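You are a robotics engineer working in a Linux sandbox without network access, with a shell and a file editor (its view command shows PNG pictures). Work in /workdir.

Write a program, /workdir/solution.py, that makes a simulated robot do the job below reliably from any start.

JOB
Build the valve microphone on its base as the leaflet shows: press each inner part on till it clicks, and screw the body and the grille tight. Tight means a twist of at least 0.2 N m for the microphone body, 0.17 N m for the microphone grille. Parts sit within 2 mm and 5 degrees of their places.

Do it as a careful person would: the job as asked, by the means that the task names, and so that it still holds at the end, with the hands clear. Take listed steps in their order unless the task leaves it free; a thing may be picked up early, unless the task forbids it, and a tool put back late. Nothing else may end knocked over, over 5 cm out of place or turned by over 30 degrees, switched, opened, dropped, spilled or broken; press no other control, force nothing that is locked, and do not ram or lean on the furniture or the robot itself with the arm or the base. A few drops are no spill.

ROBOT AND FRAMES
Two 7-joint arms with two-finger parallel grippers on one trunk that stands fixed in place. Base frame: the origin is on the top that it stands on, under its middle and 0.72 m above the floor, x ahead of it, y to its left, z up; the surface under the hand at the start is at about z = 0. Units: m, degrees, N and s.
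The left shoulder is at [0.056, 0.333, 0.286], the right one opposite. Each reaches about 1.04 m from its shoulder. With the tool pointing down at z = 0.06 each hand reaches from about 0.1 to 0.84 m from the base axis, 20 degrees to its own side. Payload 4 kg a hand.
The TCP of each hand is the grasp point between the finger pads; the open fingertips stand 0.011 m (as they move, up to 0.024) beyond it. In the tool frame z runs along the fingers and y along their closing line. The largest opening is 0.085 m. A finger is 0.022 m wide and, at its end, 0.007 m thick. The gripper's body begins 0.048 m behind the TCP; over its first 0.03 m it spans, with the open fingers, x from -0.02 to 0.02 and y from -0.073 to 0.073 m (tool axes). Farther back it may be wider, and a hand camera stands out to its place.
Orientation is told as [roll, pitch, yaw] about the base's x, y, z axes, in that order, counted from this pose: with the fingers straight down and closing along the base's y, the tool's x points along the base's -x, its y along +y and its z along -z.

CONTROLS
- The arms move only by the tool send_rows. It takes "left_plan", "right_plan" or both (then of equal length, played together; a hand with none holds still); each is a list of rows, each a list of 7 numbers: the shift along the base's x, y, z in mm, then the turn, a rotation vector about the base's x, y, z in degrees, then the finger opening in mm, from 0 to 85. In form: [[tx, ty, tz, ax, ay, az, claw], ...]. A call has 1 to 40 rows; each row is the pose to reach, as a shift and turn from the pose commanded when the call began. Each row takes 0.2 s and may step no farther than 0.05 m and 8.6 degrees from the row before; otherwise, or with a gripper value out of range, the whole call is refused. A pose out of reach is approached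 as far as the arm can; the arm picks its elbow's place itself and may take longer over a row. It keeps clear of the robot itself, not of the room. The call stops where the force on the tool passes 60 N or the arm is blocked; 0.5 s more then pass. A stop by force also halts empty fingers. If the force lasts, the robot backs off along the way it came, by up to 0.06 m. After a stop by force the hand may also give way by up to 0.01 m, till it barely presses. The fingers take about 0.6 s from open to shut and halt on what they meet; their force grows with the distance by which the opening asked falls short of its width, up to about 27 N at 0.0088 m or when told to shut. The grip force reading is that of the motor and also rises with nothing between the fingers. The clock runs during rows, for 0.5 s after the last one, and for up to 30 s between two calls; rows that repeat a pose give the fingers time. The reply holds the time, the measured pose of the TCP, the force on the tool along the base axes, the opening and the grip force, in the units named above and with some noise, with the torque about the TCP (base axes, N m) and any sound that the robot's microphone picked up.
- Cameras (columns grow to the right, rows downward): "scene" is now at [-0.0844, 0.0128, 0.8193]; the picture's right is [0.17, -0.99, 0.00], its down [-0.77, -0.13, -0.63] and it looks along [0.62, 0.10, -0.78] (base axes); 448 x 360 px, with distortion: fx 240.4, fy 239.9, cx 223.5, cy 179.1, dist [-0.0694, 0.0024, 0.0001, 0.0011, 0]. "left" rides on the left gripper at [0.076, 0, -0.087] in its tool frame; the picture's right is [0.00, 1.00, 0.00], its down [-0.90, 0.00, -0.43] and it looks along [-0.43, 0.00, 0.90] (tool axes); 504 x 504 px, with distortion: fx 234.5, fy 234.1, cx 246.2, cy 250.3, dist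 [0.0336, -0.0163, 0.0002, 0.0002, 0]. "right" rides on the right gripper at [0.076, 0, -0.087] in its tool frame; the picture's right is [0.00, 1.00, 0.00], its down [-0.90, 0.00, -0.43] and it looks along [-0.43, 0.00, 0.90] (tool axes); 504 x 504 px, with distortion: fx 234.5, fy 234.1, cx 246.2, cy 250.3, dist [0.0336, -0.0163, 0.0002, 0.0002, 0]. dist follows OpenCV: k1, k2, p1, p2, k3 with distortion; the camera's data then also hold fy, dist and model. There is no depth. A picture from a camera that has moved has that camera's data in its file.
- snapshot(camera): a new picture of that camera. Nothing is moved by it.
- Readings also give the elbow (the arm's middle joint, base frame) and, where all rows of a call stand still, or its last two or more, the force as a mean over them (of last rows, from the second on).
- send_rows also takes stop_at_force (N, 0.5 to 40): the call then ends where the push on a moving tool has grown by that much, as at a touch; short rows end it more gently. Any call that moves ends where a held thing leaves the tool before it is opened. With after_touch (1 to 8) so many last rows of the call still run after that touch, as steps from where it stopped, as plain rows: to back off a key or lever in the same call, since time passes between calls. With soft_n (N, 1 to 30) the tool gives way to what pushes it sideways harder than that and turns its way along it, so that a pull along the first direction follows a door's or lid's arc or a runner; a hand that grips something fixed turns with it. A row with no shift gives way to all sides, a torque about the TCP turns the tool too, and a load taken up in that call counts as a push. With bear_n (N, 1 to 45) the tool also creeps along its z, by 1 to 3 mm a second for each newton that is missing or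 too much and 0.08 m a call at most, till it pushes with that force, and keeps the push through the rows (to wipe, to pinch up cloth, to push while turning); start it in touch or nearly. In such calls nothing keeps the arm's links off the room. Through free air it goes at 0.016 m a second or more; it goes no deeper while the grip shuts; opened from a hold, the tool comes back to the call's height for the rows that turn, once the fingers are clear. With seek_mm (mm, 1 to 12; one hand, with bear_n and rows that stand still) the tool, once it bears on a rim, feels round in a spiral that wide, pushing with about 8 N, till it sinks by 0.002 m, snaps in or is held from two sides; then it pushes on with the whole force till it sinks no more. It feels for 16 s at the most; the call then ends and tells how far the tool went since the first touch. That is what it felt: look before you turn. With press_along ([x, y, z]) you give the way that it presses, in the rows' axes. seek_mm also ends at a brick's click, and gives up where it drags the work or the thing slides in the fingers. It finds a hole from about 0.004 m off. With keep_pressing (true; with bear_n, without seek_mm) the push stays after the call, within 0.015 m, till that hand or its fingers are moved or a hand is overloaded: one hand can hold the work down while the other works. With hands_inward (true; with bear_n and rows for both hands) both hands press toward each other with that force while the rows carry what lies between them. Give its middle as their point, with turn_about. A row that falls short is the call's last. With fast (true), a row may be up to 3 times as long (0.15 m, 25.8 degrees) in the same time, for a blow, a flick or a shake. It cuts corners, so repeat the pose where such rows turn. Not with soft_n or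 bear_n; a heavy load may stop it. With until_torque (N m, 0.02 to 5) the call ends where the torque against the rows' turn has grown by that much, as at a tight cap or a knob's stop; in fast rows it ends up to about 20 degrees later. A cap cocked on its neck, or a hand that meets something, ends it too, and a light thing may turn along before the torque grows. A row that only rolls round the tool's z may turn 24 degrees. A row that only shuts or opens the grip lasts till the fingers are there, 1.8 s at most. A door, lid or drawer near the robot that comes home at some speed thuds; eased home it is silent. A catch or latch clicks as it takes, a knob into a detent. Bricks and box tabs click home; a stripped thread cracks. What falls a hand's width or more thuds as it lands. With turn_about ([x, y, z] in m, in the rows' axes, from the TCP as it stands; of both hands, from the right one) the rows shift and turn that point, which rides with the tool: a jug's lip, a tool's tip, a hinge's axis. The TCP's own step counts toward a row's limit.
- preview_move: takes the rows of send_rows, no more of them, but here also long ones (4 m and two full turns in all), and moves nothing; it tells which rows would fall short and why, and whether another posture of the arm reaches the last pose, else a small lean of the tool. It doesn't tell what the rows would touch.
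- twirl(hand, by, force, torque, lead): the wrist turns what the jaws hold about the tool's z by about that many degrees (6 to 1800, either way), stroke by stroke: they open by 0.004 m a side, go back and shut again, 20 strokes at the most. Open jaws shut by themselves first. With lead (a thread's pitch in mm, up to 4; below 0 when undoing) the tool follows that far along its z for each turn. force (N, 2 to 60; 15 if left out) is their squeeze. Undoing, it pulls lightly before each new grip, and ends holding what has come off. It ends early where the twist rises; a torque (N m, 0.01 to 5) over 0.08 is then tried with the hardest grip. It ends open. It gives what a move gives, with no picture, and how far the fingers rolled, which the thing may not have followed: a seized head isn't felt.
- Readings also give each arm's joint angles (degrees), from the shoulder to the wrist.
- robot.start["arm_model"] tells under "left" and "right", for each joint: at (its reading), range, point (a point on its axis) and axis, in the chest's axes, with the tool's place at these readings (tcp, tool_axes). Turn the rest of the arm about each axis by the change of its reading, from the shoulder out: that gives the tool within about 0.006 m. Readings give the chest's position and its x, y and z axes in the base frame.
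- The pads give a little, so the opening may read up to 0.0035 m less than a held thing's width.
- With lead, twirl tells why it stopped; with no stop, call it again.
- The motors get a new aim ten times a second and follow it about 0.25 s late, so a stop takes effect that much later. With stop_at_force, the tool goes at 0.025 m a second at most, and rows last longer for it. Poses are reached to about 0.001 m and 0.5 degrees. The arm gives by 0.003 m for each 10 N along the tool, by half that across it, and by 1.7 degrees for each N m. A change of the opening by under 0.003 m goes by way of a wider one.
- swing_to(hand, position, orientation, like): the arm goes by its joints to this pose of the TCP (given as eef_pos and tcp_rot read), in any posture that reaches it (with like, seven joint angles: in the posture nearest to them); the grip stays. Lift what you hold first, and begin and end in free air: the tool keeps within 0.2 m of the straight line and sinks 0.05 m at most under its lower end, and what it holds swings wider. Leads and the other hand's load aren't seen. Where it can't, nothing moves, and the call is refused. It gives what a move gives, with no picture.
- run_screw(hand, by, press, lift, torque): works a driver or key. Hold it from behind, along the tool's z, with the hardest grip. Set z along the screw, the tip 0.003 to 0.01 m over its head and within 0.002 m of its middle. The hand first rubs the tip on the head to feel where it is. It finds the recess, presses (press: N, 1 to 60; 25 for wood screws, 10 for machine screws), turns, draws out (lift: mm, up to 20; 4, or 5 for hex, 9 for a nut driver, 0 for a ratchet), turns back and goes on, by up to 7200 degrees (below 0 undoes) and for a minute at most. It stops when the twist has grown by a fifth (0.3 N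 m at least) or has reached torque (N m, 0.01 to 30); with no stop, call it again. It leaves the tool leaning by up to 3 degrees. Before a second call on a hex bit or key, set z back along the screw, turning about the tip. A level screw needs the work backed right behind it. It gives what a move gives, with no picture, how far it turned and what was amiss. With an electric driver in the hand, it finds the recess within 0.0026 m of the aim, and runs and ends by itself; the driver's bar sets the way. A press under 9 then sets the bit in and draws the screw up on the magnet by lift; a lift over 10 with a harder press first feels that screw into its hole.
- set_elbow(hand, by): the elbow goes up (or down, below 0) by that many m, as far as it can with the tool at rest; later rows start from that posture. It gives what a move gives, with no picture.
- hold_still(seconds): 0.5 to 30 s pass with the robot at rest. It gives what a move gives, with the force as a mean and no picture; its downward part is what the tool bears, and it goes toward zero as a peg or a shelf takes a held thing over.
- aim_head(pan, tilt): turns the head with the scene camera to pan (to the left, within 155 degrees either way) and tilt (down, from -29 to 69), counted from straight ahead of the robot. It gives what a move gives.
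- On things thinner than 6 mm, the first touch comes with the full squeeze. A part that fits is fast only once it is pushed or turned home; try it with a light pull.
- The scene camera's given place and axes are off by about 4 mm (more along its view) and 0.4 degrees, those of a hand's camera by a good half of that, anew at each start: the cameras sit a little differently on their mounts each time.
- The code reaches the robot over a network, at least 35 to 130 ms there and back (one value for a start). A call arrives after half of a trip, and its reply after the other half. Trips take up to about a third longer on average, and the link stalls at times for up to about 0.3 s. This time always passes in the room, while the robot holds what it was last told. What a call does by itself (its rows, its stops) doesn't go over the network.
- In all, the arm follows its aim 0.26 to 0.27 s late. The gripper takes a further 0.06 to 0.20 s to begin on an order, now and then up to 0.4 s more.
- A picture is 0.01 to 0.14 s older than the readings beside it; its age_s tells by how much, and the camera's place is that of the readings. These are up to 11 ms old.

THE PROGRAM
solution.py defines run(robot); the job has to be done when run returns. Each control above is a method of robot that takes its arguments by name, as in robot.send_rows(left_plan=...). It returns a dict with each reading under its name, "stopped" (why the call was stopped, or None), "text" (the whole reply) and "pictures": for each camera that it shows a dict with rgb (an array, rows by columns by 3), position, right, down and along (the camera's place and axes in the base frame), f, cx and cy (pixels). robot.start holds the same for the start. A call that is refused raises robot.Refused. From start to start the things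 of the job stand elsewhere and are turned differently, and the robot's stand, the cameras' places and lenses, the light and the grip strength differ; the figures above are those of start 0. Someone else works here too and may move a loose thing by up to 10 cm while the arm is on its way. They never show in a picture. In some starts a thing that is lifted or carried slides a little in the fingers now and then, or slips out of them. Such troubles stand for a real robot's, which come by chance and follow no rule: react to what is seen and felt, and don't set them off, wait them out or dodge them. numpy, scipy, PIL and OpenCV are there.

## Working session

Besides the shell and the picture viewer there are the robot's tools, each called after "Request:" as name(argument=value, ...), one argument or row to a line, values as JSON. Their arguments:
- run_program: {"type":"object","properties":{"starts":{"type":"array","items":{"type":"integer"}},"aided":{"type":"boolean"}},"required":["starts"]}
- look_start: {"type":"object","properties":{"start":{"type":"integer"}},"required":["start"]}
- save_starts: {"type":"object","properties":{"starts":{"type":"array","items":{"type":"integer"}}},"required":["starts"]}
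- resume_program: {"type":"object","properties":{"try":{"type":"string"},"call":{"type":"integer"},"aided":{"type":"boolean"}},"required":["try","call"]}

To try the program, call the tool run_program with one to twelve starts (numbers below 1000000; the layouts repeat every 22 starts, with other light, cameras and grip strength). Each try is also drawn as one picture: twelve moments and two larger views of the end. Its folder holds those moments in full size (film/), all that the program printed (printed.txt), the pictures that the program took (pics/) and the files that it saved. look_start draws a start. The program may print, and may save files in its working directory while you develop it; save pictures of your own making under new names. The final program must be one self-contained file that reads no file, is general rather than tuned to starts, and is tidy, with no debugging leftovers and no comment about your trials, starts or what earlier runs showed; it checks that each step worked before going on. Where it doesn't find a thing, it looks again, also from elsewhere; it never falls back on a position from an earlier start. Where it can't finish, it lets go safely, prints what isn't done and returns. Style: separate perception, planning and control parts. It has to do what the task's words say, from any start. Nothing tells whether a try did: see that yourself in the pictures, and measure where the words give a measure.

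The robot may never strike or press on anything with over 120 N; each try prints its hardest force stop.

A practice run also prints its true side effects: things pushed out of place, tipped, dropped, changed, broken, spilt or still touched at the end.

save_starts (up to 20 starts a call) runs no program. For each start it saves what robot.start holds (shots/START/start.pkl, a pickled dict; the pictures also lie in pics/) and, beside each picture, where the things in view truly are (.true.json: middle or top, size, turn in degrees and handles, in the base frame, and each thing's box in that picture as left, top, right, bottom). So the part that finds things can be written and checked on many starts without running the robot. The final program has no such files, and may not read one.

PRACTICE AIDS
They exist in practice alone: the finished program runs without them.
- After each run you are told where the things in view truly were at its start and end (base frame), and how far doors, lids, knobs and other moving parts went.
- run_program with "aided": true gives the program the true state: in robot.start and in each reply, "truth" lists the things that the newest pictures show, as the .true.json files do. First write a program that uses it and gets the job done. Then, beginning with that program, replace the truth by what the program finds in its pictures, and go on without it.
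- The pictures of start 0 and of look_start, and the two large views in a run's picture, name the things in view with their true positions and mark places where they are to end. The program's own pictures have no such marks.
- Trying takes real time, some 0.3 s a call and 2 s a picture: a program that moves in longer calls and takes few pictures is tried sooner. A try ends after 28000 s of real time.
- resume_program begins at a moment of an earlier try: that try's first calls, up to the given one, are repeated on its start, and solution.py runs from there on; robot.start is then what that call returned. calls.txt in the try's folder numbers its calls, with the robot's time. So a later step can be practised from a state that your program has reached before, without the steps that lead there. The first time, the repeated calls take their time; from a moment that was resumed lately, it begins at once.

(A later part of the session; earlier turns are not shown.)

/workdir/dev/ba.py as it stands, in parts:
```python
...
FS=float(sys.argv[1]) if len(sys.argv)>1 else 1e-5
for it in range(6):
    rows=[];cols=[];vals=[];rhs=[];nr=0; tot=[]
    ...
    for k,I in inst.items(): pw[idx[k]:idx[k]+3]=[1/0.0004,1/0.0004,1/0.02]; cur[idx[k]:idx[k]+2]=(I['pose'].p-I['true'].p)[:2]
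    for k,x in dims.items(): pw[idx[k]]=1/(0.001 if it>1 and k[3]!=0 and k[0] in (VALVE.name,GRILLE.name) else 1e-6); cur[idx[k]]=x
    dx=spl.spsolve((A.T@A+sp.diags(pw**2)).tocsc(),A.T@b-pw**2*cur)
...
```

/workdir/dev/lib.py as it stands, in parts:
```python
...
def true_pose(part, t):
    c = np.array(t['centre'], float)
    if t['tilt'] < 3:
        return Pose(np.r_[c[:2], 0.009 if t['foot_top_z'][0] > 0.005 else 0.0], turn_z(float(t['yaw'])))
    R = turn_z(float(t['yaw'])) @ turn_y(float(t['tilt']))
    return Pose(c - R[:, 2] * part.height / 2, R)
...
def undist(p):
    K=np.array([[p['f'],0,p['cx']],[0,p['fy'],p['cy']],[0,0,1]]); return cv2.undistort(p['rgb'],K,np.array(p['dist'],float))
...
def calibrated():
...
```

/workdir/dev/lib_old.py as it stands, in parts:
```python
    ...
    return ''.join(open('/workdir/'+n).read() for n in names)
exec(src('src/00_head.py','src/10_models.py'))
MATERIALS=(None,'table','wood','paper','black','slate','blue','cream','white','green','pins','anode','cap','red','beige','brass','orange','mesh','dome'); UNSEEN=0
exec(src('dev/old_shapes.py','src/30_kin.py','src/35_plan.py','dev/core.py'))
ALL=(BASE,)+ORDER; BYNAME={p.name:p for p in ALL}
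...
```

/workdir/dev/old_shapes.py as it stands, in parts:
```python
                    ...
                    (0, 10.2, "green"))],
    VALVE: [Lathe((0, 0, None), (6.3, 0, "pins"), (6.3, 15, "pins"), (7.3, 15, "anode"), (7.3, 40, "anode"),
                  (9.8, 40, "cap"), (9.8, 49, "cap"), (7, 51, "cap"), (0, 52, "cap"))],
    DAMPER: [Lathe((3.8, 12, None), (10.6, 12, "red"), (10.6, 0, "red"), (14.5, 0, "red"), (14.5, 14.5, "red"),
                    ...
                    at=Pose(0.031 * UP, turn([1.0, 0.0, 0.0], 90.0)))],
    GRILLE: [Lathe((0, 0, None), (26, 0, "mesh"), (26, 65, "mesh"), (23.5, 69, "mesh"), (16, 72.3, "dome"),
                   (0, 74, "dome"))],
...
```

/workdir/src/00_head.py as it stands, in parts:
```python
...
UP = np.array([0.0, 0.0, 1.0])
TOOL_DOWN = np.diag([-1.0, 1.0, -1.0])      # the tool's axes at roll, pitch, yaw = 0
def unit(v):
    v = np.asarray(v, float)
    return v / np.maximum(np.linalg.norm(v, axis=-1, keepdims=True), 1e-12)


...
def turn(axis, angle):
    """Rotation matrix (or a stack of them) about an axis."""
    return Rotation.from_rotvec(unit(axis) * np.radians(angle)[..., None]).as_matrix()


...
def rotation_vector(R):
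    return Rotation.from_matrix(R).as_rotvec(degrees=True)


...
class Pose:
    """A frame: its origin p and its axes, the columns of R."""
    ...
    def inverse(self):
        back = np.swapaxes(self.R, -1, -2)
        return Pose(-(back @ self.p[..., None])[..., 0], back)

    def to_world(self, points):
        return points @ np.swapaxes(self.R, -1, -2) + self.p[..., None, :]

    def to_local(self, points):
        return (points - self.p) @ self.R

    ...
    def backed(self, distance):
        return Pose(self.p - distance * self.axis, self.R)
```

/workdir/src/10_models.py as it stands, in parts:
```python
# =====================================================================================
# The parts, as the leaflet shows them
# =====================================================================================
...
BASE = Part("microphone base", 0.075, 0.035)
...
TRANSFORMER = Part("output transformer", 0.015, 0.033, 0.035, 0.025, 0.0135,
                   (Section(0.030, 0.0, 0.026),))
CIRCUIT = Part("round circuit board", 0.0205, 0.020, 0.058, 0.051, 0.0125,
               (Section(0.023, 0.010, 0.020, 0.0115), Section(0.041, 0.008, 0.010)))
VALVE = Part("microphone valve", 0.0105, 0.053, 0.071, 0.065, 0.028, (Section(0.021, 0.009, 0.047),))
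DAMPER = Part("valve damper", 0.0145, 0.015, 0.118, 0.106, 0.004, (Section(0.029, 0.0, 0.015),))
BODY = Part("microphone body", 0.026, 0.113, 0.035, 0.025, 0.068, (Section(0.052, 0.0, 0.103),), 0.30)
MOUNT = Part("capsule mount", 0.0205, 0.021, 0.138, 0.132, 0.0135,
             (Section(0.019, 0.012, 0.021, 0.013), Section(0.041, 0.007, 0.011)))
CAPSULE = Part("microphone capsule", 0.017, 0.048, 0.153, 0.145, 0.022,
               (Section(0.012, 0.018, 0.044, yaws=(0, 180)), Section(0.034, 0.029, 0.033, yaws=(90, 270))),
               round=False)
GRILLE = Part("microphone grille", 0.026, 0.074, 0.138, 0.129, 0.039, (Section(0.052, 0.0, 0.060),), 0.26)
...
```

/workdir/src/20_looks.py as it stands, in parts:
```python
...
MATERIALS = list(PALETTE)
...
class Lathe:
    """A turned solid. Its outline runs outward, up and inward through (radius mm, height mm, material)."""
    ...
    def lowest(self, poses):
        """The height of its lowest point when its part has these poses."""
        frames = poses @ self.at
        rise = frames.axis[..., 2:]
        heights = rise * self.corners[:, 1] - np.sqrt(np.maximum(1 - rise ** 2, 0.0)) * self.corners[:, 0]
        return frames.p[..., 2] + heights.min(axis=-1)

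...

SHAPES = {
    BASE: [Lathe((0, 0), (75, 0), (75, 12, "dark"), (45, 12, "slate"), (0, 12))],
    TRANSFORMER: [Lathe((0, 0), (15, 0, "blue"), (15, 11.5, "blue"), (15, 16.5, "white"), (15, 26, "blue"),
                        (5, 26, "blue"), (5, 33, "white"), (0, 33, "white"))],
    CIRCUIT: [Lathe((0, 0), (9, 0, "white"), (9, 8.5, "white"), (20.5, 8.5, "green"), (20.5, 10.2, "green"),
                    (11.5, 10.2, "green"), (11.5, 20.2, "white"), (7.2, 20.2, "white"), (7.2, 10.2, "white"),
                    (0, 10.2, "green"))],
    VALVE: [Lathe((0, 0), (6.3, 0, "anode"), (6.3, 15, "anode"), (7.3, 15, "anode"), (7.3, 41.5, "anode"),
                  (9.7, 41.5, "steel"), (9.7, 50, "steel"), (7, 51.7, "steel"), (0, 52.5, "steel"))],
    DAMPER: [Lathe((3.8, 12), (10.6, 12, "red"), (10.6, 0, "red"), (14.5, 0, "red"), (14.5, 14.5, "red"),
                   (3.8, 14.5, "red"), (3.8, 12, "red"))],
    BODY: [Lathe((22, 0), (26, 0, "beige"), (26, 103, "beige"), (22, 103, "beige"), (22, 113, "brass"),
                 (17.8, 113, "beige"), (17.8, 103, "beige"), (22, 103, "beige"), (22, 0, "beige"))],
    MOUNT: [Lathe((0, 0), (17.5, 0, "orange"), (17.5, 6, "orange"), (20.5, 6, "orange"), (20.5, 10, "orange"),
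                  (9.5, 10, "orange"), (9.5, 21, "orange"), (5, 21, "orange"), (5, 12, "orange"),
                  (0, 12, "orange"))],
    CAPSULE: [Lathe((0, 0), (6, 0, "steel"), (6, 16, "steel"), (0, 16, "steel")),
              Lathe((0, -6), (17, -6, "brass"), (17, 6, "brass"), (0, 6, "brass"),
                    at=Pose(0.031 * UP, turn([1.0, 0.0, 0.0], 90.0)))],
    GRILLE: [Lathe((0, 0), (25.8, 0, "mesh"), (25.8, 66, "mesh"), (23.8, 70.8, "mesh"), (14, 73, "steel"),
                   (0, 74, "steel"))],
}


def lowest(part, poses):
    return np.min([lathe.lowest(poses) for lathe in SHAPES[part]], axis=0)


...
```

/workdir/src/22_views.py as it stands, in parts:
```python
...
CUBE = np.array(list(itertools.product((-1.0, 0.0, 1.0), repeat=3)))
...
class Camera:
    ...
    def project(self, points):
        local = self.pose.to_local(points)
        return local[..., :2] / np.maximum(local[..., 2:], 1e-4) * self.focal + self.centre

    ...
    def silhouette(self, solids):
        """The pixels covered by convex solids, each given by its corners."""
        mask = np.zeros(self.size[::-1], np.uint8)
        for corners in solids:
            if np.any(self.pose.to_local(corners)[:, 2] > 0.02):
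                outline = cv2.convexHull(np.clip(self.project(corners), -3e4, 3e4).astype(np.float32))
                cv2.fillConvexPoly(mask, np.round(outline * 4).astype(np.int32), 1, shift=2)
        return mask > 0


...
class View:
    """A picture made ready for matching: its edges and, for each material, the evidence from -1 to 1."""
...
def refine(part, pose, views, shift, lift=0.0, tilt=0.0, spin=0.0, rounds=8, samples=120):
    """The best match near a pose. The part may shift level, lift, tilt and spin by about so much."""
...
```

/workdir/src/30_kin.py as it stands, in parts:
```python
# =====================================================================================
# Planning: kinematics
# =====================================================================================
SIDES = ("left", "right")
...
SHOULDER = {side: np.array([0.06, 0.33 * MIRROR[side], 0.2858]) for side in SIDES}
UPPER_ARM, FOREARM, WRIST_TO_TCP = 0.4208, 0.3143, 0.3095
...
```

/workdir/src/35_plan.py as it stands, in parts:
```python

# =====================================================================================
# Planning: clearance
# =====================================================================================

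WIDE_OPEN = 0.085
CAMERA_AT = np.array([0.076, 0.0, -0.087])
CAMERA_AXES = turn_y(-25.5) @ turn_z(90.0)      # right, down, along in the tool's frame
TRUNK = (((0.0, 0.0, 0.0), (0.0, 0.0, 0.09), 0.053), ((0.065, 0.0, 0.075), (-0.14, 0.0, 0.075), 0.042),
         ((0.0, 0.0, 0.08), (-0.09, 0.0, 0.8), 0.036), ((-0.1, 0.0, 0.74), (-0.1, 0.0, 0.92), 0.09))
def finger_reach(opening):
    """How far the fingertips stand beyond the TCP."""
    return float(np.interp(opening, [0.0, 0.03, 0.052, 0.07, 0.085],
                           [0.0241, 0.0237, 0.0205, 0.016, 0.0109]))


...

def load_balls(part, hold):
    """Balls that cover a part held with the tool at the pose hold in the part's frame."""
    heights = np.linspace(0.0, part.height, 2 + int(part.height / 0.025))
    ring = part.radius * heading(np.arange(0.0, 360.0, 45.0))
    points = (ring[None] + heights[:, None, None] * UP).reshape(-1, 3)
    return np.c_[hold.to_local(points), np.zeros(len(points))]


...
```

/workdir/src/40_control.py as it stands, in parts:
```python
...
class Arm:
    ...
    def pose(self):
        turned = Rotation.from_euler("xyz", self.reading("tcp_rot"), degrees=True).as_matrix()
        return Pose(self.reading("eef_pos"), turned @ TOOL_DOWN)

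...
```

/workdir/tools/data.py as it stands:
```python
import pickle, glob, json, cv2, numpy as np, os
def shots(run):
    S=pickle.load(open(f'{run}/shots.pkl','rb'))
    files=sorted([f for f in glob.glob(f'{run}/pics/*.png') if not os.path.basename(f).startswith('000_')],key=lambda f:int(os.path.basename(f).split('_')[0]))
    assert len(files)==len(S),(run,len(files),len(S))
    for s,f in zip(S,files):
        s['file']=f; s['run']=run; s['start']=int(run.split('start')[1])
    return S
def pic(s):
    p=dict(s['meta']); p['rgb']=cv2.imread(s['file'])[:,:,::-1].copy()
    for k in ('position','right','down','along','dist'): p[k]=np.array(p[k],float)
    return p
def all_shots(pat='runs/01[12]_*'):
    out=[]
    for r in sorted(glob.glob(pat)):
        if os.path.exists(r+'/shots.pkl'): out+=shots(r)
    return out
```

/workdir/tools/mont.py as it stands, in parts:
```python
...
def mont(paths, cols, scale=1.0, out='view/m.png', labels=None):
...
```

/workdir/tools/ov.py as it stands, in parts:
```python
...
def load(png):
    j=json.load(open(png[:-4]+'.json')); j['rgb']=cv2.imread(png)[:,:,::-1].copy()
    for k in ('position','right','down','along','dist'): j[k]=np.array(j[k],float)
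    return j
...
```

View /workdir/view/m.png

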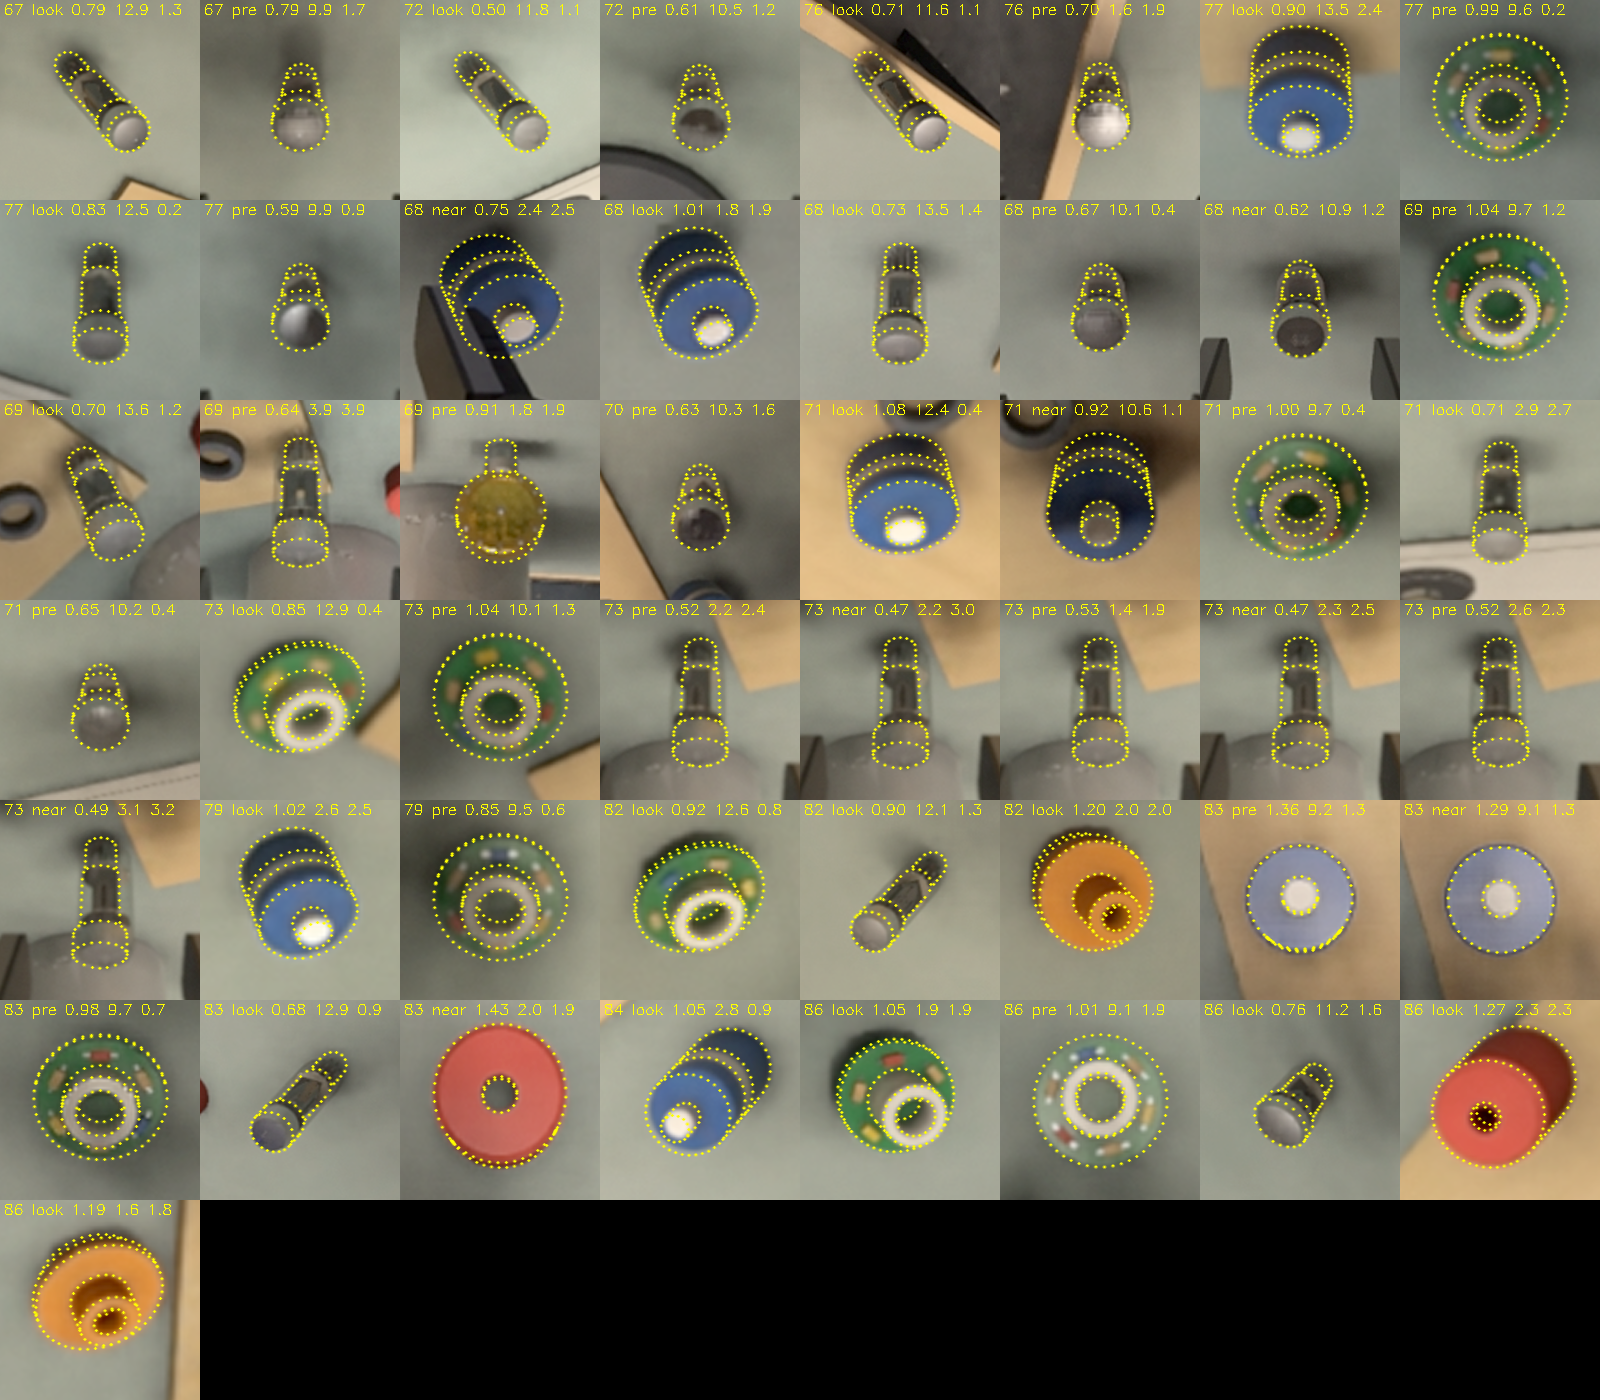

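```bash
cd /workdir && cat > dev/t5.py <<'EOF'
exec(open('/workdir/dev/lib.py').read())
mount,place=calibrated(); S=all_shots()
for run in ('runs/011_start67','runs/011_start77','runs/012_start71','runs/012_start86'):
  print(run)
  for s in S:
    if s['run']!=run or s['tag'] not in('base','look microphone base'): continue
    p=pic(s); v=View(p,mount(s),[],[]); tp=true_pose(BASE,s['all_truth'][BASE.name])
    m=refine(BASE,tp,[v],0.002); m3=refine(BASE,m.pose,[v],0.001,0.002,rounds=12)
    side=s['camera']; R=Rotation.from_euler('xyz',s['readings'][side+'_tcp_rot'],degrees=True).as_matrix()@TOOL_DOWN; tool=Pose(np.array(s['readings'][side+'_eef_pos']),R)
    rel=tool.inverse()@v.given
    print(side[0],s['tag'][:4],tp.p[:2],'%.2f'%m.score,((m.pose.p-tp.p)*1000)[:2],'free z',(m3.pose.p-tp.p)*1000,'age',p['age_s'],'cam in tool',rel.p*1000,rotation_vector(rel.R@CAMERA_AXES.T),np.round(s['readings'][side+'_joint angles']).astype(int))
EOF
python3 dev/t5.py
```

```text
runs/011_start67
l look [0.49 0.2 ] 1.17 [-1.02 -0.68] free z [-1.15 -0.57 -0.44] age 0.025 cam in tool [ 74.62   0.72 -87.96] [-0.02  0.05  0.01] [12 42 -9 78  5 86 -4]
l look [0.49 0.2 ] 1.31 [-0.75 -0.81] free z [-0.47 -1.06 -0.57] age 0.036 cam in tool [ 76.37   0.73 -88.2 ] [0.05 0.03 0.06] [-10  18 -16 118   7  45  91]
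l look [0.49 0.2 ] 1.24 [-0.75 -0.34] free z [-0.84 -0.27 -0.22] age 0.022 cam in tool [ 76.2   -0.4  -88.48] [ 0.02  0.07 -0.  ] [ 12  26 -21 110  29  29  94]
l base [0.49 0.2 ] 1.18 [-0.25 -0.46] free z [-0.28 -0.5   0.35] age 0.016 cam in tool [ 75.07   0.47 -88.14] [-0.07  0.06  0.02] [ 22  34   8 104  -7  42   4]
l base [0.49 0.2 ] 1.18 [-0.54 -0.86] free z [-0.61 -0.8   0.29] age 0.017 cam in tool [ 75.17   0.76 -88.43] [-0.09  0.08  0.06] [  6  34 -16 102  12  46 -13]
l base [0.49 0.2 ] 1.23 [-0.61 -0.43] free z [-0.63 -0.43  0.22] age 0.042 cam in tool [ 75.04   0.52 -88.5 ] [-0.08  0.09  0.01] [  5  31 -17 100  11  51 -12]
l base [0.49 0.2 ] 1.27 [-0.72 -0.45] free z [-0.73 -0.52 -0.3 ] age 0.019 cam in tool [ 75.17   0.78 -88.1 ] [-0.02  0.08  0.05] [  4  29 -19  98  12  55 -12]
l base [0.49 0.2 ] 1.06 [-0.67 -0.68] free z [-0.61 -0.58  0.03] age 0.045 cam in tool [ 75.3    0.73 -88.2 ] [-0.07  0.07  0.05] [ 10  24 -10  93   4  64  -5]
l base [0.49 0.2 ] 1.15 [-1.06 -0.7 ] free z [-1.07 -0.82  0.35] age 0.018 cam in tool [ 76.08  -0.41 -88.24] [0.07 0.01 0.05] [-16  43 -53 102  42  56 141]
l base [0.49 0.2 ] 1.14 [-0.81 -0.7 ] free z [-0.78 -0.57  0.2 ] age 0.021 cam in tool [ 75.11   0.72 -88.33] [-0.06  0.04  0.07] [13 26 -6 96  3 58 -4]
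l base [0.49 0.2 ] 1.12 [-0.75 -0.53] free z [-0.72 -0.49  0.08] age 0.043 cam in tool [ 75.16   0.35 -88.27] [-0.08  0.07 -0.02] [22 24  8 94 -4 62  2]
l base [0.49 0.2 ] 1.09 [-0.96 -0.67] free z [-0.95 -0.64  0.19] age 0.021 cam in tool [ 75.38   0.38 -87.88] [-0.09 -0.01 -0.05] [17 21  1 88 -1 71 -1]
l base [0.49 0.2 ] 1.09 [-0.81 -1.08] free z [-0.85 -0.97 -0.13] age 0.03 cam in tool [ 76.35  -0.94 -88.04] [ 0.02 -0.01  0.02] [-19  38 -59  95  36  67 146]
runs/011_start77
r look [ 0.43 -0.06] 1.16 [0.88 0.42] free z [ 0.77  0.42 -0.7 ] age 0.032 cam in tool [ 76.3   -0.15 -87.77] [-0.07  0.07  0.01] [ 25  45 -21  75  12  88 -10]
r look [ 0.43 -0.06] 1.31 [0.7  0.29] free z [ 1.04  0.67 -0.75] age 0.038 cam in tool [ 75.86   0.72 -87.13] [ 0.03 -0.   -0.03] [  2  20 -26 117  12  46  85]
r look [ 0.43 -0.06] 1.26 [0.84 0.27] free z [ 0.91  0.21 -0.4 ] age 0.033 cam in tool [ 75.5    0.78 -86.76] [ 0.03 -0.03  0.02] [ 34  26 -18 107  25  30  98]
r base [ 0.43 -0.06] 1.19 [0.2  0.16] free z [ 0.13  0.15 -0.65] age 0.051 cam in tool [ 76.28  -0.28 -86.97] [-0.07  0.03 -0.03] [ 38  36   3 102  -2  43  -4]
r base [ 0.43 -0.06] 1.09 [0.26 0.21] free z [ 0.35  0.23 -0.87] age 0.032 cam in tool [ 76.39   0.01 -86.93] [-0.07  0.04  0.04] [ 38  34   2 100  -1  46  -5]
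r base [ 0.43 -0.06] 1.20 [0.12 0.32] free z [ 0.08  0.43 -0.84] age 0.037 cam in tool [ 76.27  -0.46 -87.1 ] [-0.03  0.03  0.01] [37 31  1 99 -1 51 -5]
r base [ 0.43 -0.06] 1.18 [0.14 0.26] free z [ 0.01  0.27 -0.82] age 0.029 cam in tool [ 75.96  -0.31 -86.97] [-0.04 -0.01 -0.04] [36 29  0 97  0 54 -6]
l base [ 0.43 -0.06] 1.03 [-0.12  0.91] free z [-0.2   0.95 -0.64] age 0.049 cam in tool [ 76.16  -1.16 -88.27] [ 0.02  0.06 -0.05] [ 37  36 -16  73  10  72  -8]
l base [ 0.43 -0.06] 1.05 [1.06 1.82] free z [ 0.98  1.82 -0.98] age 0.043 cam in tool [ 77.29   1.22 -87.89] [ 0.04 -0.05 -0.03] [ 19  52 -52  83  43  66 147]
l base [ 0.43 -0.06] 1.11 [-0.26  0.97] free z [-0.41  0.93 -0.67] age 0.029 cam in tool [ 76.09  -1.31 -88.  ] [-0.03  0.   -0.03] [ 40  37 -11  77   8  67  -7]
l base [ 0.43 -0.06] 1.13 [-0.35  1.12] free z [-0.36  1.11 -0.6 ] age 0.027 cam in tool [ 75.8   -1.13 -88.4 ] [-0.04  0.06 -0.04] [ 40  36 -12  75   7  70  -7]
l base [ 0.43 -0.06] 1.06 [-0.31  1.04] free z [-0.57  1.01 -0.3 ] age 0.024 cam in tool [ 75.92  -1.12 -88.17] [ 0.01  0.02 -0.03] [ 40  34 -12  68   6  79  -6]
l base [ 0.43 -0.06] 1.11 [1.08 1.4 ] free z [ 1.3   1.5  -0.74] age 0.017 cam in tool [ 76.99   0.94 -88.43] [-0.   -0.05  0.03] [ 20  46 -53  76  37  75 151]
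runs/012_start71
l look [0.47 0.12] 1.23 [-0.68  0.88] free z [-0.79  0.95 -0.55] age 0.085 cam in tool [ 74.16  -0.38 -88.36] [-0.07  0.07 -0.05] [ 11  48 -33  73  18  90 -16]
l look [0.47 0.12] 1.33 [-0.61  1.24] free z [-0.45  1.25 -0.38] age 0.079 cam in tool [ 76.06  -1.02 -88.57] [-0.12 -0.04  0.04] [  30   19  -13  116    6   46 -104]
l look [0.47 0.12] 1.24 [-0.68  0.76] free z [-0.87  0.52 -0.82] age 0.094 cam in tool [ 76.02  -0.12 -88.78] [-0.11 -0.05 -0.02] [  15   26   -2  107   -5   27 -115]
l base [0.47 0.12] 1.21 [-0.79  0.64] free z [-0.83  0.61 -0.53] age 0.099 cam in tool [ 74.64  -0.22 -88.61] [-0.02  0.06 -0.01] [ 24  36  -6 101   5  43  -2]
l base [0.47 0.12] 1.16 [-0.82  0.98] free z [-0.71  1.1  -0.32] age 0.106 cam in tool [ 74.42  -0.38 -88.84] [-0.01  0.04 -0.09] [23 34 -7 99  6 47 -2]
l base [0.47 0.12] 1.25 [-0.83  0.67] free z [-0.89  0.62 -0.37] age 0.09 cam in tool [ 74.43   0.17 -88.83] [ 0.01  0.09 -0.06] [22 32 -7 97  5 52 -2]
l base [0.47 0.12] 1.23 [-0.45  1.  ] free z [-0.53  0.87 -0.5 ] age 0.09 cam in tool [ 74.72  -0.49 -88.7 ] [-0.03  0.06  0.01] [ 48  32  32  96 -19  58  20]
runs/012_start86
l look [0.47 0.06] 1.16 [0.79 0.55] free z [ 0.71  0.53 -0.47] age 0.036 cam in tool [ 75.08  -1.11 -88.54] [-0.01  0.07 -0.06] [ 18  50 -33  68  20  93 -16]
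l look [0.47 0.06] 1.36 [1.54 0.95] free z [ 1.79  0.83 -0.27] age 0.02 cam in tool [ 76.77   0.65 -88.63] [-0.02  0.04  0.02] [  34   22  -15  112    8   47 -104]
l look [0.47 0.06] 1.23 [1.03 0.72] free z [ 0.72  0.33 -0.89] age 0.047 cam in tool [ 75.88   1.08 -88.35] [-0.11 -0.01  0.03] [  21   28   -4  103   -3   29 -118]
```

```bash
cd /workdir && cat > dev/t6.py <<'EOF'
exec(open('/workdir/dev/lib.py').read())
mounts,inst=pickle.load(open('dev/ba.pkl','rb')); S=all_shots()
for run,side in mounts:
    c=[s for s in S if s['run']==run and s['camera']==side]
    if len(c)<8: continue
    A=[];b=[];rot=[]
    for s in c:
        p=s['meta']; Rc=np.stack([unit(p[k]) for k in('right','down','along')],1)
        R=Rotation.from_euler('xyz',s['readings'][side+'_tcp_rot'],degrees=True).as_matrix()@TOOL_DOWN
        A.append(np.c_[Rc@CAMERA_AXES.T,np.eye(3)]); b.append(np.array(p['position'])-s['readings'][side+'_eef_pos']); rot.append(rotation_vector(R.T@Rc@CAMERA_AXES.T))
    A=np.concatenate(A); b=np.concatenate(b); x=np.linalg.lstsq(A,b,rcond=None)[0]
    e=np.array([inst[k][0][:2]-true_pose(BYNAME[k[1]],[s for s in S if s['run']==run and k[1] in s['all_truth'] and tuple(np.round(s['all_truth'][k[1]]['centre'][:2],2))==k[2]][0]['all_truth'][k[1]]).p[:2] for k in inst if k[0]==run])
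    print(run[5:],side[0],len(c),'c',x[:3]*1000,'w',x[3:]*1000,'res',(A@x-b).std()*1000//0.01/100,'vision-truth',np.median(e,0)*1000,'rot',np.mean(rot,0),np.std(rot,0))
EOF
python3 dev/t6.py
```

```text
011_start67 l 35 c [ 75.81   0.03 -86.86] w [-0.7  -0.49  1.32] res 0.14 vision-truth [-0.46 -0.5 ] rot [-0.03  0.03  0.01] [0.05 0.04 0.04]
011_start72 l 21 c [ 75.67  -0.02 -86.94] w [0.88 0.29 1.24] res 0.13 vision-truth [0.83 0.22] rot [0.01 0.02 0.06] [0.05 0.07 0.03]
011_start76 l 16 c [ 75.76   0.05 -86.87] w [-0.98 -0.23  1.61] res 0.18 vision-truth [-0.25 -0.47] rot [ 0.01  0.06 -0.02] [0.07 0.09 0.04]
011_start77 r 16 c [ 75.6    0.09 -87.17] w [ 0.41  0.56 -0.12] res 0.14 vision-truth [0.   0.24] rot [-0.03  0.03 -0.  ] [0.04 0.04 0.04]
011_start77 l 13 c [ 76.55  -0.01 -86.34] w [0.36 1.07 1.88] res 0.15 vision-truth [0.   0.24] rot [-0.02  0.03 -0.  ] [0.04 0.04 0.04]
012_start68 r 31 c [ 75.77  -0.04 -86.94] w [-0.35  0.45  0.15] res 0.2 vision-truth [-0.42  0.4 ] rot [0.05 0.01 0.04] [0.04 0.05 0.03]
012_start69 l 13 c [ 75.73   0.03 -86.79] w [ 0.73 -0.69  1.77] res 0.17 vision-truth [ 0.51 -0.64] rot [-0.04  0.05 -0.  ] [0.04 0.07 0.03]
012_start70 r 14 c [ 75.68  -0.01 -87.01] w [ 0.13 -0.33 -0.02] res 0.12 vision-truth [ 0.11 -0.29] rot [-0.01  0.03  0.05] [0.05 0.03 0.03]
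012_start71 l 35 c [ 75.78   0.1  -87.04] w [-0.74  0.71  1.61] res 0.16 vision-truth [-0.19  0.43] rot [-0.02  0.05 -0.04] [0.05 0.05 0.03]
012_start73 l 18 c [ 75.54  -0.15 -87.01] w [-0.46  0.82  1.63] res 0.12 vision-truth [-0.29  0.22] rot [ 0.   -0.03  0.01] [0.04 0.03 0.03]
012_start75 l 26 c [ 75.75  -0.01 -86.93] w [-0.42 -0.64  1.35] res 0.18 vision-truth [-0.3  -0.58] rot [ 0.04 -0.   -0.04] [0.05 0.04 0.06]
012_start79 l 17 c [ 75.74   0.07 -87.07] w [-0.05  1.07  1.62] res 0.15 vision-truth [0.01 0.33] rot [-0.    0.04 -0.05] [0.07 0.09 0.03]
012_start79 r 20 c [ 75.78   0.18 -86.74] w [0.19 0.47 0.33] res 0.16 vision-truth [0.01 0.33] rot [-0.06 -0.04 -0.06] [0.03 0.05 0.03]
012_start82 l 20 c [ 75.7    0.04 -87.07] w [-0.2  -0.68  1.04] res 0.16 vision-truth [ 0.09 -0.77] rot [-0.01  0.05  0.01] [0.05 0.05 0.04]
012_start83 l 35 c [ 75.7   -0.09 -87.01] w [-0.54 -0.65  1.33] res 0.15 vision-truth [-0.38 -0.4 ] rot [ 0.05 -0.01  0.02] [0.06 0.04 0.04]
012_start84 l 20 c [ 75.71   0.12 -86.91] w [0.02 0.97 1.49] res 0.11 vision-truth [-0.12  0.67] rot [ 0.01  0.03 -0.04] [0.04 0.03 0.02]
012_start86 l 21 c [ 75.66   0.02 -87.07] w [0.99 0.65 1.59] res 0.15 vision-truth [1.08 0.67] rot [0.02 0.04 0.02] [0.05 0.04 0.04]
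```

```bash
cd /workdir && python3 - <<'EOF'
s=open('tools/data.py').read()
s=s.replace("    return p\n","""    if s['camera']!='scene':
        c,sn=np.cos(np.radians(-25.5)),np.sin(np.radians(-25.5)); A=np.array([[c,0,sn],[0,1,0],[-sn,0,c]])@np.array([[0,-1,0],[1,0,0],[0,0,1.]])
        p['position']=np.array(s['readings'][s['camera']+'_eef_pos'])+np.c_[p['right'],p['down'],p['along']]@A.T@[0.0757,0,-0.087]
    return p
""")
open('tools/data.py','w').write(s)
s=open('dev/old_shapes.py').read()
s=s.replace('(26, 0, "mesh"), (26, 65, "mesh"), (23.5, 69, "mesh"), (16, 72.3, "dome")','(25.8, 0, "mesh"), (25.8, 66, "mesh"), (23.8, 70.8, "mesh"), (14, 73, "dome")')
s=s.replace('(7.3, 40, "anode")','(7.3, 41.5, "anode")').replace('(9.8, 40, "cap"), (9.8, 49, "cap"), (7, 51, "cap"), (0, 52, "cap")','(9.7, 41.5, "cap"), (9.7, 50, "cap"), (7, 51.7, "cap"), (0, 52.5, "cap")')
open('dev/old_shapes.py','w').write(s)
EOF
sed -i 's/CAMERA_AT = np.array(\[0.076, 0.0, -0.087\])/CAMERA_AT = np.array([0.0757, 0.0, -0.087])/' src/35_plan.py
sed -i "s/ and k\[0\] in (VALVE.name,GRILLE.name)//; s/range(6)/range(7)/" dev/ba.py; python3 dev/ba.py
```

```text
402 120 22
0 {'e base': 1.39, 'former': 1.12, ' board': 1.41, ' valve': 1.77, 'damper': 1.3, 'e body': 1.15, ' mount': 1.32, 'apsule': 1.57, 'grille': 1.28} xy rms mm 0.43548527106772733
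1 {'e base': 0.38, 'former': 0.53, ' board': 0.31, ' valve': 0.8, 'damper': 0.4, 'e body': 0.36, ' mount': 0.27, 'apsule': 0.32, 'grille': 0.4} xy rms mm 0.46974736307445186
2 {'e base': 0.37, 'former': 0.48, ' board': 0.31, ' valve': 0.75, 'damper': 0.38, 'e body': 0.34, ' mount': 0.26, 'apsule': 0.27, 'grille': 0.38} xy rms mm 0.37360744368972915
3 {'e base': 0.19, 'former': 0.32, ' board': 0.24, ' valve': 0.69, 'damper': 0.24, 'e body': 0.31, ' mount': 0.21, 'apsule': 0.19, 'grille': 0.36} xy rms mm 0.33890832376614816
4 {'e base': 0.14, 'former': 0.3, ' board': 0.23, ' valve': 0.63, 'damper': 0.21, 'e body': 0.3, ' mount': 0.18, 'apsule': 0.18, 'grille': 0.35} xy rms mm 0.32596302298143637
5 {'e base': 0.13, 'former': 0.29, ' board': 0.23, ' valve': 0.54, 'damper': 0.18, 'e body': 0.3, ' mount': 0.17, 'apsule': 0.19, 'grille': 0.32} xy rms mm 0.32001605008781964
6 {'e base': 0.13, 'former': 0.29, ' board': 0.22, ' valve': 0.49, 'damper': 0.18, 'e body': 0.29, ' mount': 0.17, 'apsule': 0.19, 'grille': 0.31} xy rms mm 0.3176578400895852
microphone base [[0.0, 0.0], [74.8, 0.0], [74.8, 10.9], [45.0, 10.9], [0.0, 10.9]]
output transformer [[0.0, 0.0], [14.7, 0.0], [14.7, 13.4], [14.7, 13.8], [14.7, 25.3], [4.9, 25.3], [4.9, 31.6], [0.0, 31.6]]
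round circuit board [[0.0, 0.0], [9.0, 0.0], [9.0, 9.6], [20.6, 9.6], [20.6, 9.6], [11.4, 9.6], [11.4, 19.5], [7.2, 19.5], [7.2, 9.6], [0.0, 9.6]]
microphone valve [[0.0, 0.0], [6.7, 0.0], [6.7, 14.5], [7.4, 14.5], [7.4, 42.7], [9.0, 42.7], [9.0, 51.4], [7.2, 52.5], [0.0, 52.5]]
valve damper [[3.8, 15.2], [9.4, 15.2], [9.4, 0.0], [14.4, 0.0], [14.4, 13.3], [3.8, 13.3], [3.8, 15.2]]
microphone body [[21.9, 0.0], [25.9, 0.0], [25.9, 102.8], [21.9, 102.8], [21.9, 113.1], [18.0, 113.1], [18.0, 102.8], [21.9, 102.8], [21.9, 0.0]]
capsule mount [[0.0, 0.0], [16.2, 0.0], [16.2, 9.4], [20.3, 9.4], [20.3, 9.7], [9.4, 9.7], [9.4, 20.8], [5.0, 20.8], [5.0, 10.4], [0.0, 10.4]]
microphone capsule [[0.0, 0.0], [6.6, 0.0], [6.6, 16.8], [0.0, 16.8]]
microphone capsule [[0.0, -6.0], [16.7, -6.0], [16.7, 5.8], [0.0, 5.8]]
microphone grille [[0.0, 0.0], [25.9, 0.0], [25.9, 63.4], [23.9, 70.4], [14.0, 73.0], [0.0, 74.0]]
011_start67 left [ 1.7 -0.7  1.2] [0.07, -0.05, -0.18] 0.0 27
011_start72 left [-0.4  1.1  3.6] [-0.1, 0.07, -0.08] -0.0 18
011_start76 left [-0.7 -1.2 -3.2] [-0.05, 0.2, -0.1] -0.0 16
011_start77 right [-0.4  0.8  2.9] [0.18, 0.06, -0.02] 0.0 20
011_start77 left [-0.7  2.7 -0.6] [-0.25, -0.02, -0.1] -0.0 9
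012_start66 left [-0.2 -0.8  0.4] [-0.14, 0.02, -0.15] -0.0 8
012_start68 right [-0.5 -0.3  3.4] [-0.22, 0.25, 0.06] 0.0 30
012_start68 left [ 0.7  0.2 -2.4] [-0.09, -0.01, -0.02] -0.0 1
012_start69 left [ 0.8 -0.3 -4.7] [-0.04, 0.1, -0.13] -0.0 16
012_start69 right [ 1.4 -0.1 -1.4] [-0.22, -0.12, -0.38] 0.0 8
012_start70 right [-0.5  0.   3.1] [-0.22, -0.0, -0.09] 0.0 17
012_start70 left [-3.  -0.1 -0.2] [-0.03, -0.0, -0.25] 0.0 13
012_start71 left [ 0.8 -1.7  4.1] [-0.2, -0.05, -0.2] 0.0 31
012_start73 right [-1.1  0.5 -5.7] [-0.08, 0.21, -0.19] -0.0 5
012_start73 left [1.  2.9 0.5] [-0.23, 0.27, 0.32] 0.0 14
012_start75 left [-0.7 -0.2  0.1] [-0.02, -0.13, 0.09] 0.0 41
012_start79 left [ 2.  -2.7 -6.7] [-0.13, -0.12, -0.12] -0.0 18
012_start79 right [-0.7  0.8  0.6] [0.0, -0.22, -0.03] 0.0 18
012_start82 left [-0.6  1.1 -2.1] [0.22, 0.13, 0.03] -0.0 33
012_start83 left [ 0.2 -1.  -2.1] [-0.1, -0.04, -0.17] -0.0 24
012_start84 left [ 0.2 -3.2  3.1] [-0.14, -0.03, 0.25] 0.0 11
012_start86 left [-2.6 -2.  -1.5] [-0.12, 0.13, -0.24] -0.0 24
```

```bash
cd /workdir && python3 - <<'EOF'
s=open('src/20_looks.py').read()
a=s.index('SHAPES = {'); b=s.index('def lowest(part')
s=s[:a]+'''SHAPES = {
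    BASE: [Lathe((0, 0), (74.9, 0), (74.9, 11.2, "dark"), (45, 11.2, "slate"), (0, 11.2))],
    TRANSFORMER: [Lathe((0, 0), (14.8, 0, "blue"), (14.8, 11, "blue"), (14.8, 16, "white"), (14.8, 25.5, "blue"),
                        (5, 25.5, "blue"), (5, 32.2, "white"), (0, 32.2, "white"))],
    CIRCUIT: [Lathe((0, 0), (9, 0, "white"), (9, 8.3, "white"), (20.5, 8.3, "green"), (20.5, 9.8, "green"),
                    (11.4, 9.8, "green"), (11.4, 19.7, "white"), (7.2, 19.7, "white"), (7.2, 9.8, "white"),
                    (0, 9.8, "green"))],
    VALVE: [Lathe((0, 0), (6.5, 0, "anode"), (6.5, 15, "anode"), (7.3, 15, "anode"), (7.3, 42, "anode"),
                  (9.5, 42, "steel"), (9.5, 50.3, "steel"), (7, 52, "steel"), (0, 52.5, "steel"))],
    DAMPER: [Lathe((3.8, 12), (10.6, 12, "red"), (10.6, 0, "red"), (14.5, 0, "red"), (14.5, 13.6, "red"),
                   (3.8, 13.6, "red"), (3.8, 12, "red"))],
    BODY: [Lathe((22, 0), (26, 0, "beige"), (26, 103, "beige"), (22, 103, "beige"), (22, 113, "brass"),
                 (18, 113, "beige"), (18, 103, "beige"), (22, 103, "beige"), (22, 0, "beige"))],
    MOUNT: [Lathe((0, 0), (17.5, 0, "orange"), (17.5, 6, "orange"), (20.4, 6, "orange"), (20.4, 9.8, "orange"),
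                  (9.5, 9.8, "orange"), (9.5, 21, "orange"), (5, 21, "orange"), (5, 11, "orange"),
                  (0, 11, "orange"))],
    CAPSULE: [Lathe((0, 0), (6, 0, "steel"), (6, 16, "steel"), (0, 16, "steel")),
              Lathe((0, -6), (16.8, -6, "brass"), (16.8, 6, "brass"), (0, 6, "brass"),
                    at=Pose(0.031 * UP, turn([1.0, 0.0, 0.0], 90.0)))],
    GRILLE: [Lathe((0, 0), (25.9, 0, "mesh"), (25.9, 65, "mesh"), (23.9, 70.5, "mesh"), (14, 73, "steel"),
                   (0, 74, "steel"))],
}
TELLTALES = {BASE: ("slate",), TRANSFORMER: ("blue",), CIRCUIT: ("green",), VALVE: ("anode", "steel"),
             DAMPER: ("red",), BODY: ("beige",), MOUNT: ("orange",), CAPSULE: ("brass",), GRILLE: ("mesh", "steel")}


'''+s[b:]
open('src/20_looks.py','w').write(s)

# move the robot's model ahead of perception
k=open('src/30_kin.py').read().replace('# Planning: kinematics','# Models: the robot').lstrip('\n')
p=open('src/35_plan.py').read()
a=p.index('WIDE_OPEN = 0.085'); b=p.index('# =====================================================================================\n# Planning: paths')
body=p[a:b].rstrip('\n')+'\n'
open('src/15_robot.py','w').write('\n\n'+k+'\n\n'+body)
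open('src/35_plan.py','w').write('\n\n'+p[b:])
import os; os.remove('src/30_kin.py')
m=open('src/10_models.py').read().rstrip('\n')+'\n'
m=m.replace('# The parts, as the leaflet shows them','# Models: the parts, as the leaflet shows them')
open('src/10_models.py','w').write('\n\n'+m.lstrip('\n'))
r=open('src/15_robot.py').read()
r=r.replace('''def load_balls(part, hold):''','''def gripper_solids(opening):
    """The corners, in the tool's frame, of convex solids that cover what its camera sees of the gripper."""
    def slab(x, y0, y1, z):
        return [(side * x, y, z) for side in (-1, 1) for y in (y0, y1)]

    tip, y = finger_reach(opening), opening / 2 - 0.001
    finger = np.array(slab(0.012, y, y + 0.010, tip + 0.001) + slab(0.013, y, y + 0.028, tip - 0.04))
    links = np.array(slab(0.021, y, y + 0.036, tip - 0.036) + slab(0.021, 0.008, 0.075, -0.064))
    palm = np.array(slab(0.02, -0.03, 0.03, -0.045) + slab(0.038, -0.045, 0.045, -0.075))
    return [finger, finger * [1, -1, 1], links, links * [1, -1, 1], palm]


def load_balls(part, hold):''')
open('src/15_robot.py','w').write(r)
v=open('src/22_views.py').read()
v=v.replace('''            if np.any(self.pose.to_local(corners)[:, 2] > 0.02):
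                outline = cv2.convexHull(np.clip(self.project(corners), -3e4, 3e4).astype(np.float32))
''','''            ahead = corners[self.pose.to_local(corners)[:, 2] > 0.005]
            if len(ahead):
                outline = cv2.convexHull(np.float32(self.project(ahead)))
''')
open('src/22_views.py','w').write(v)
EOF
sed -i "s#'src/30_kin.py','src/35_plan.py'#'src/15_robot.py','src/35_plan.py'#" dev/lib_old.py
cat >> dev/lib.py <<'EOF'
def tool_of(s,side):
    r=s['readings']; return Pose(np.array(r[side+'_eef_pos'],float),Rotation.from_euler('xyz',r[side+'_tcp_rot'],degrees=True).as_matrix()@TOOL_DOWN)
def covers_of(s):
    if s['camera']!='scene': return [tool_of(s,s['camera']).to_world(c) for c in gripper_solids(s['readings'][s['camera']+'_opening'])]
    rods=list(TRUNK[:3])
    for side in SIDES:
        tool=tool_of(s,side); elbow=np.array(s['readings'][side+'_elbow']); wrist=tool.backed(WRIST_TO_TCP).p
        rods+=[(SHOULDER[side]*[1,1,0],SHOULDER[side],0.06),(SHOULDER[side],elbow,0.075),(elbow,wrist,0.075),(wrist,tool.p,0.09)]
    return [(np.linspace(a,b,6)[:,None]+r*unit(CUBE)).reshape(-1,3) for a,b,r in rods]
EOF
cat > dev/t7.py <<'EOF'
exec(open('/workdir/dev/lib.py').read())
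S=all_shots(); ims=[]
c=[s for s in S if s['tag']=='scene']; c=[c[i] for i in (0,4,7,8)]+[s for s in S if s['tag'] in('near valve damper','base','look microphone valve','pre microphone body')][::23][:4]
for s in c:
    p=pic(s); v=View(p,EYE,covers_of(s),[]); im=undist(p)[:,:,::-1].copy(); im[~v.open]=im[~v.open]//2+np.uint8([0,0,100])
    f=np.zeros_like(im); f[v.floor==0]=(0,130,0); f[(v.floor>0)&(v.floor<1)]=(0,130,200); e=v.evidence[MATERIALS.index('paper')]; f[e>0]=(255,255,255)
    ims+=[im,f]
mont(ims,4,0.85,'view/m.png')
EOF
python3 dev/t7.py
```

```text
(no output)
```

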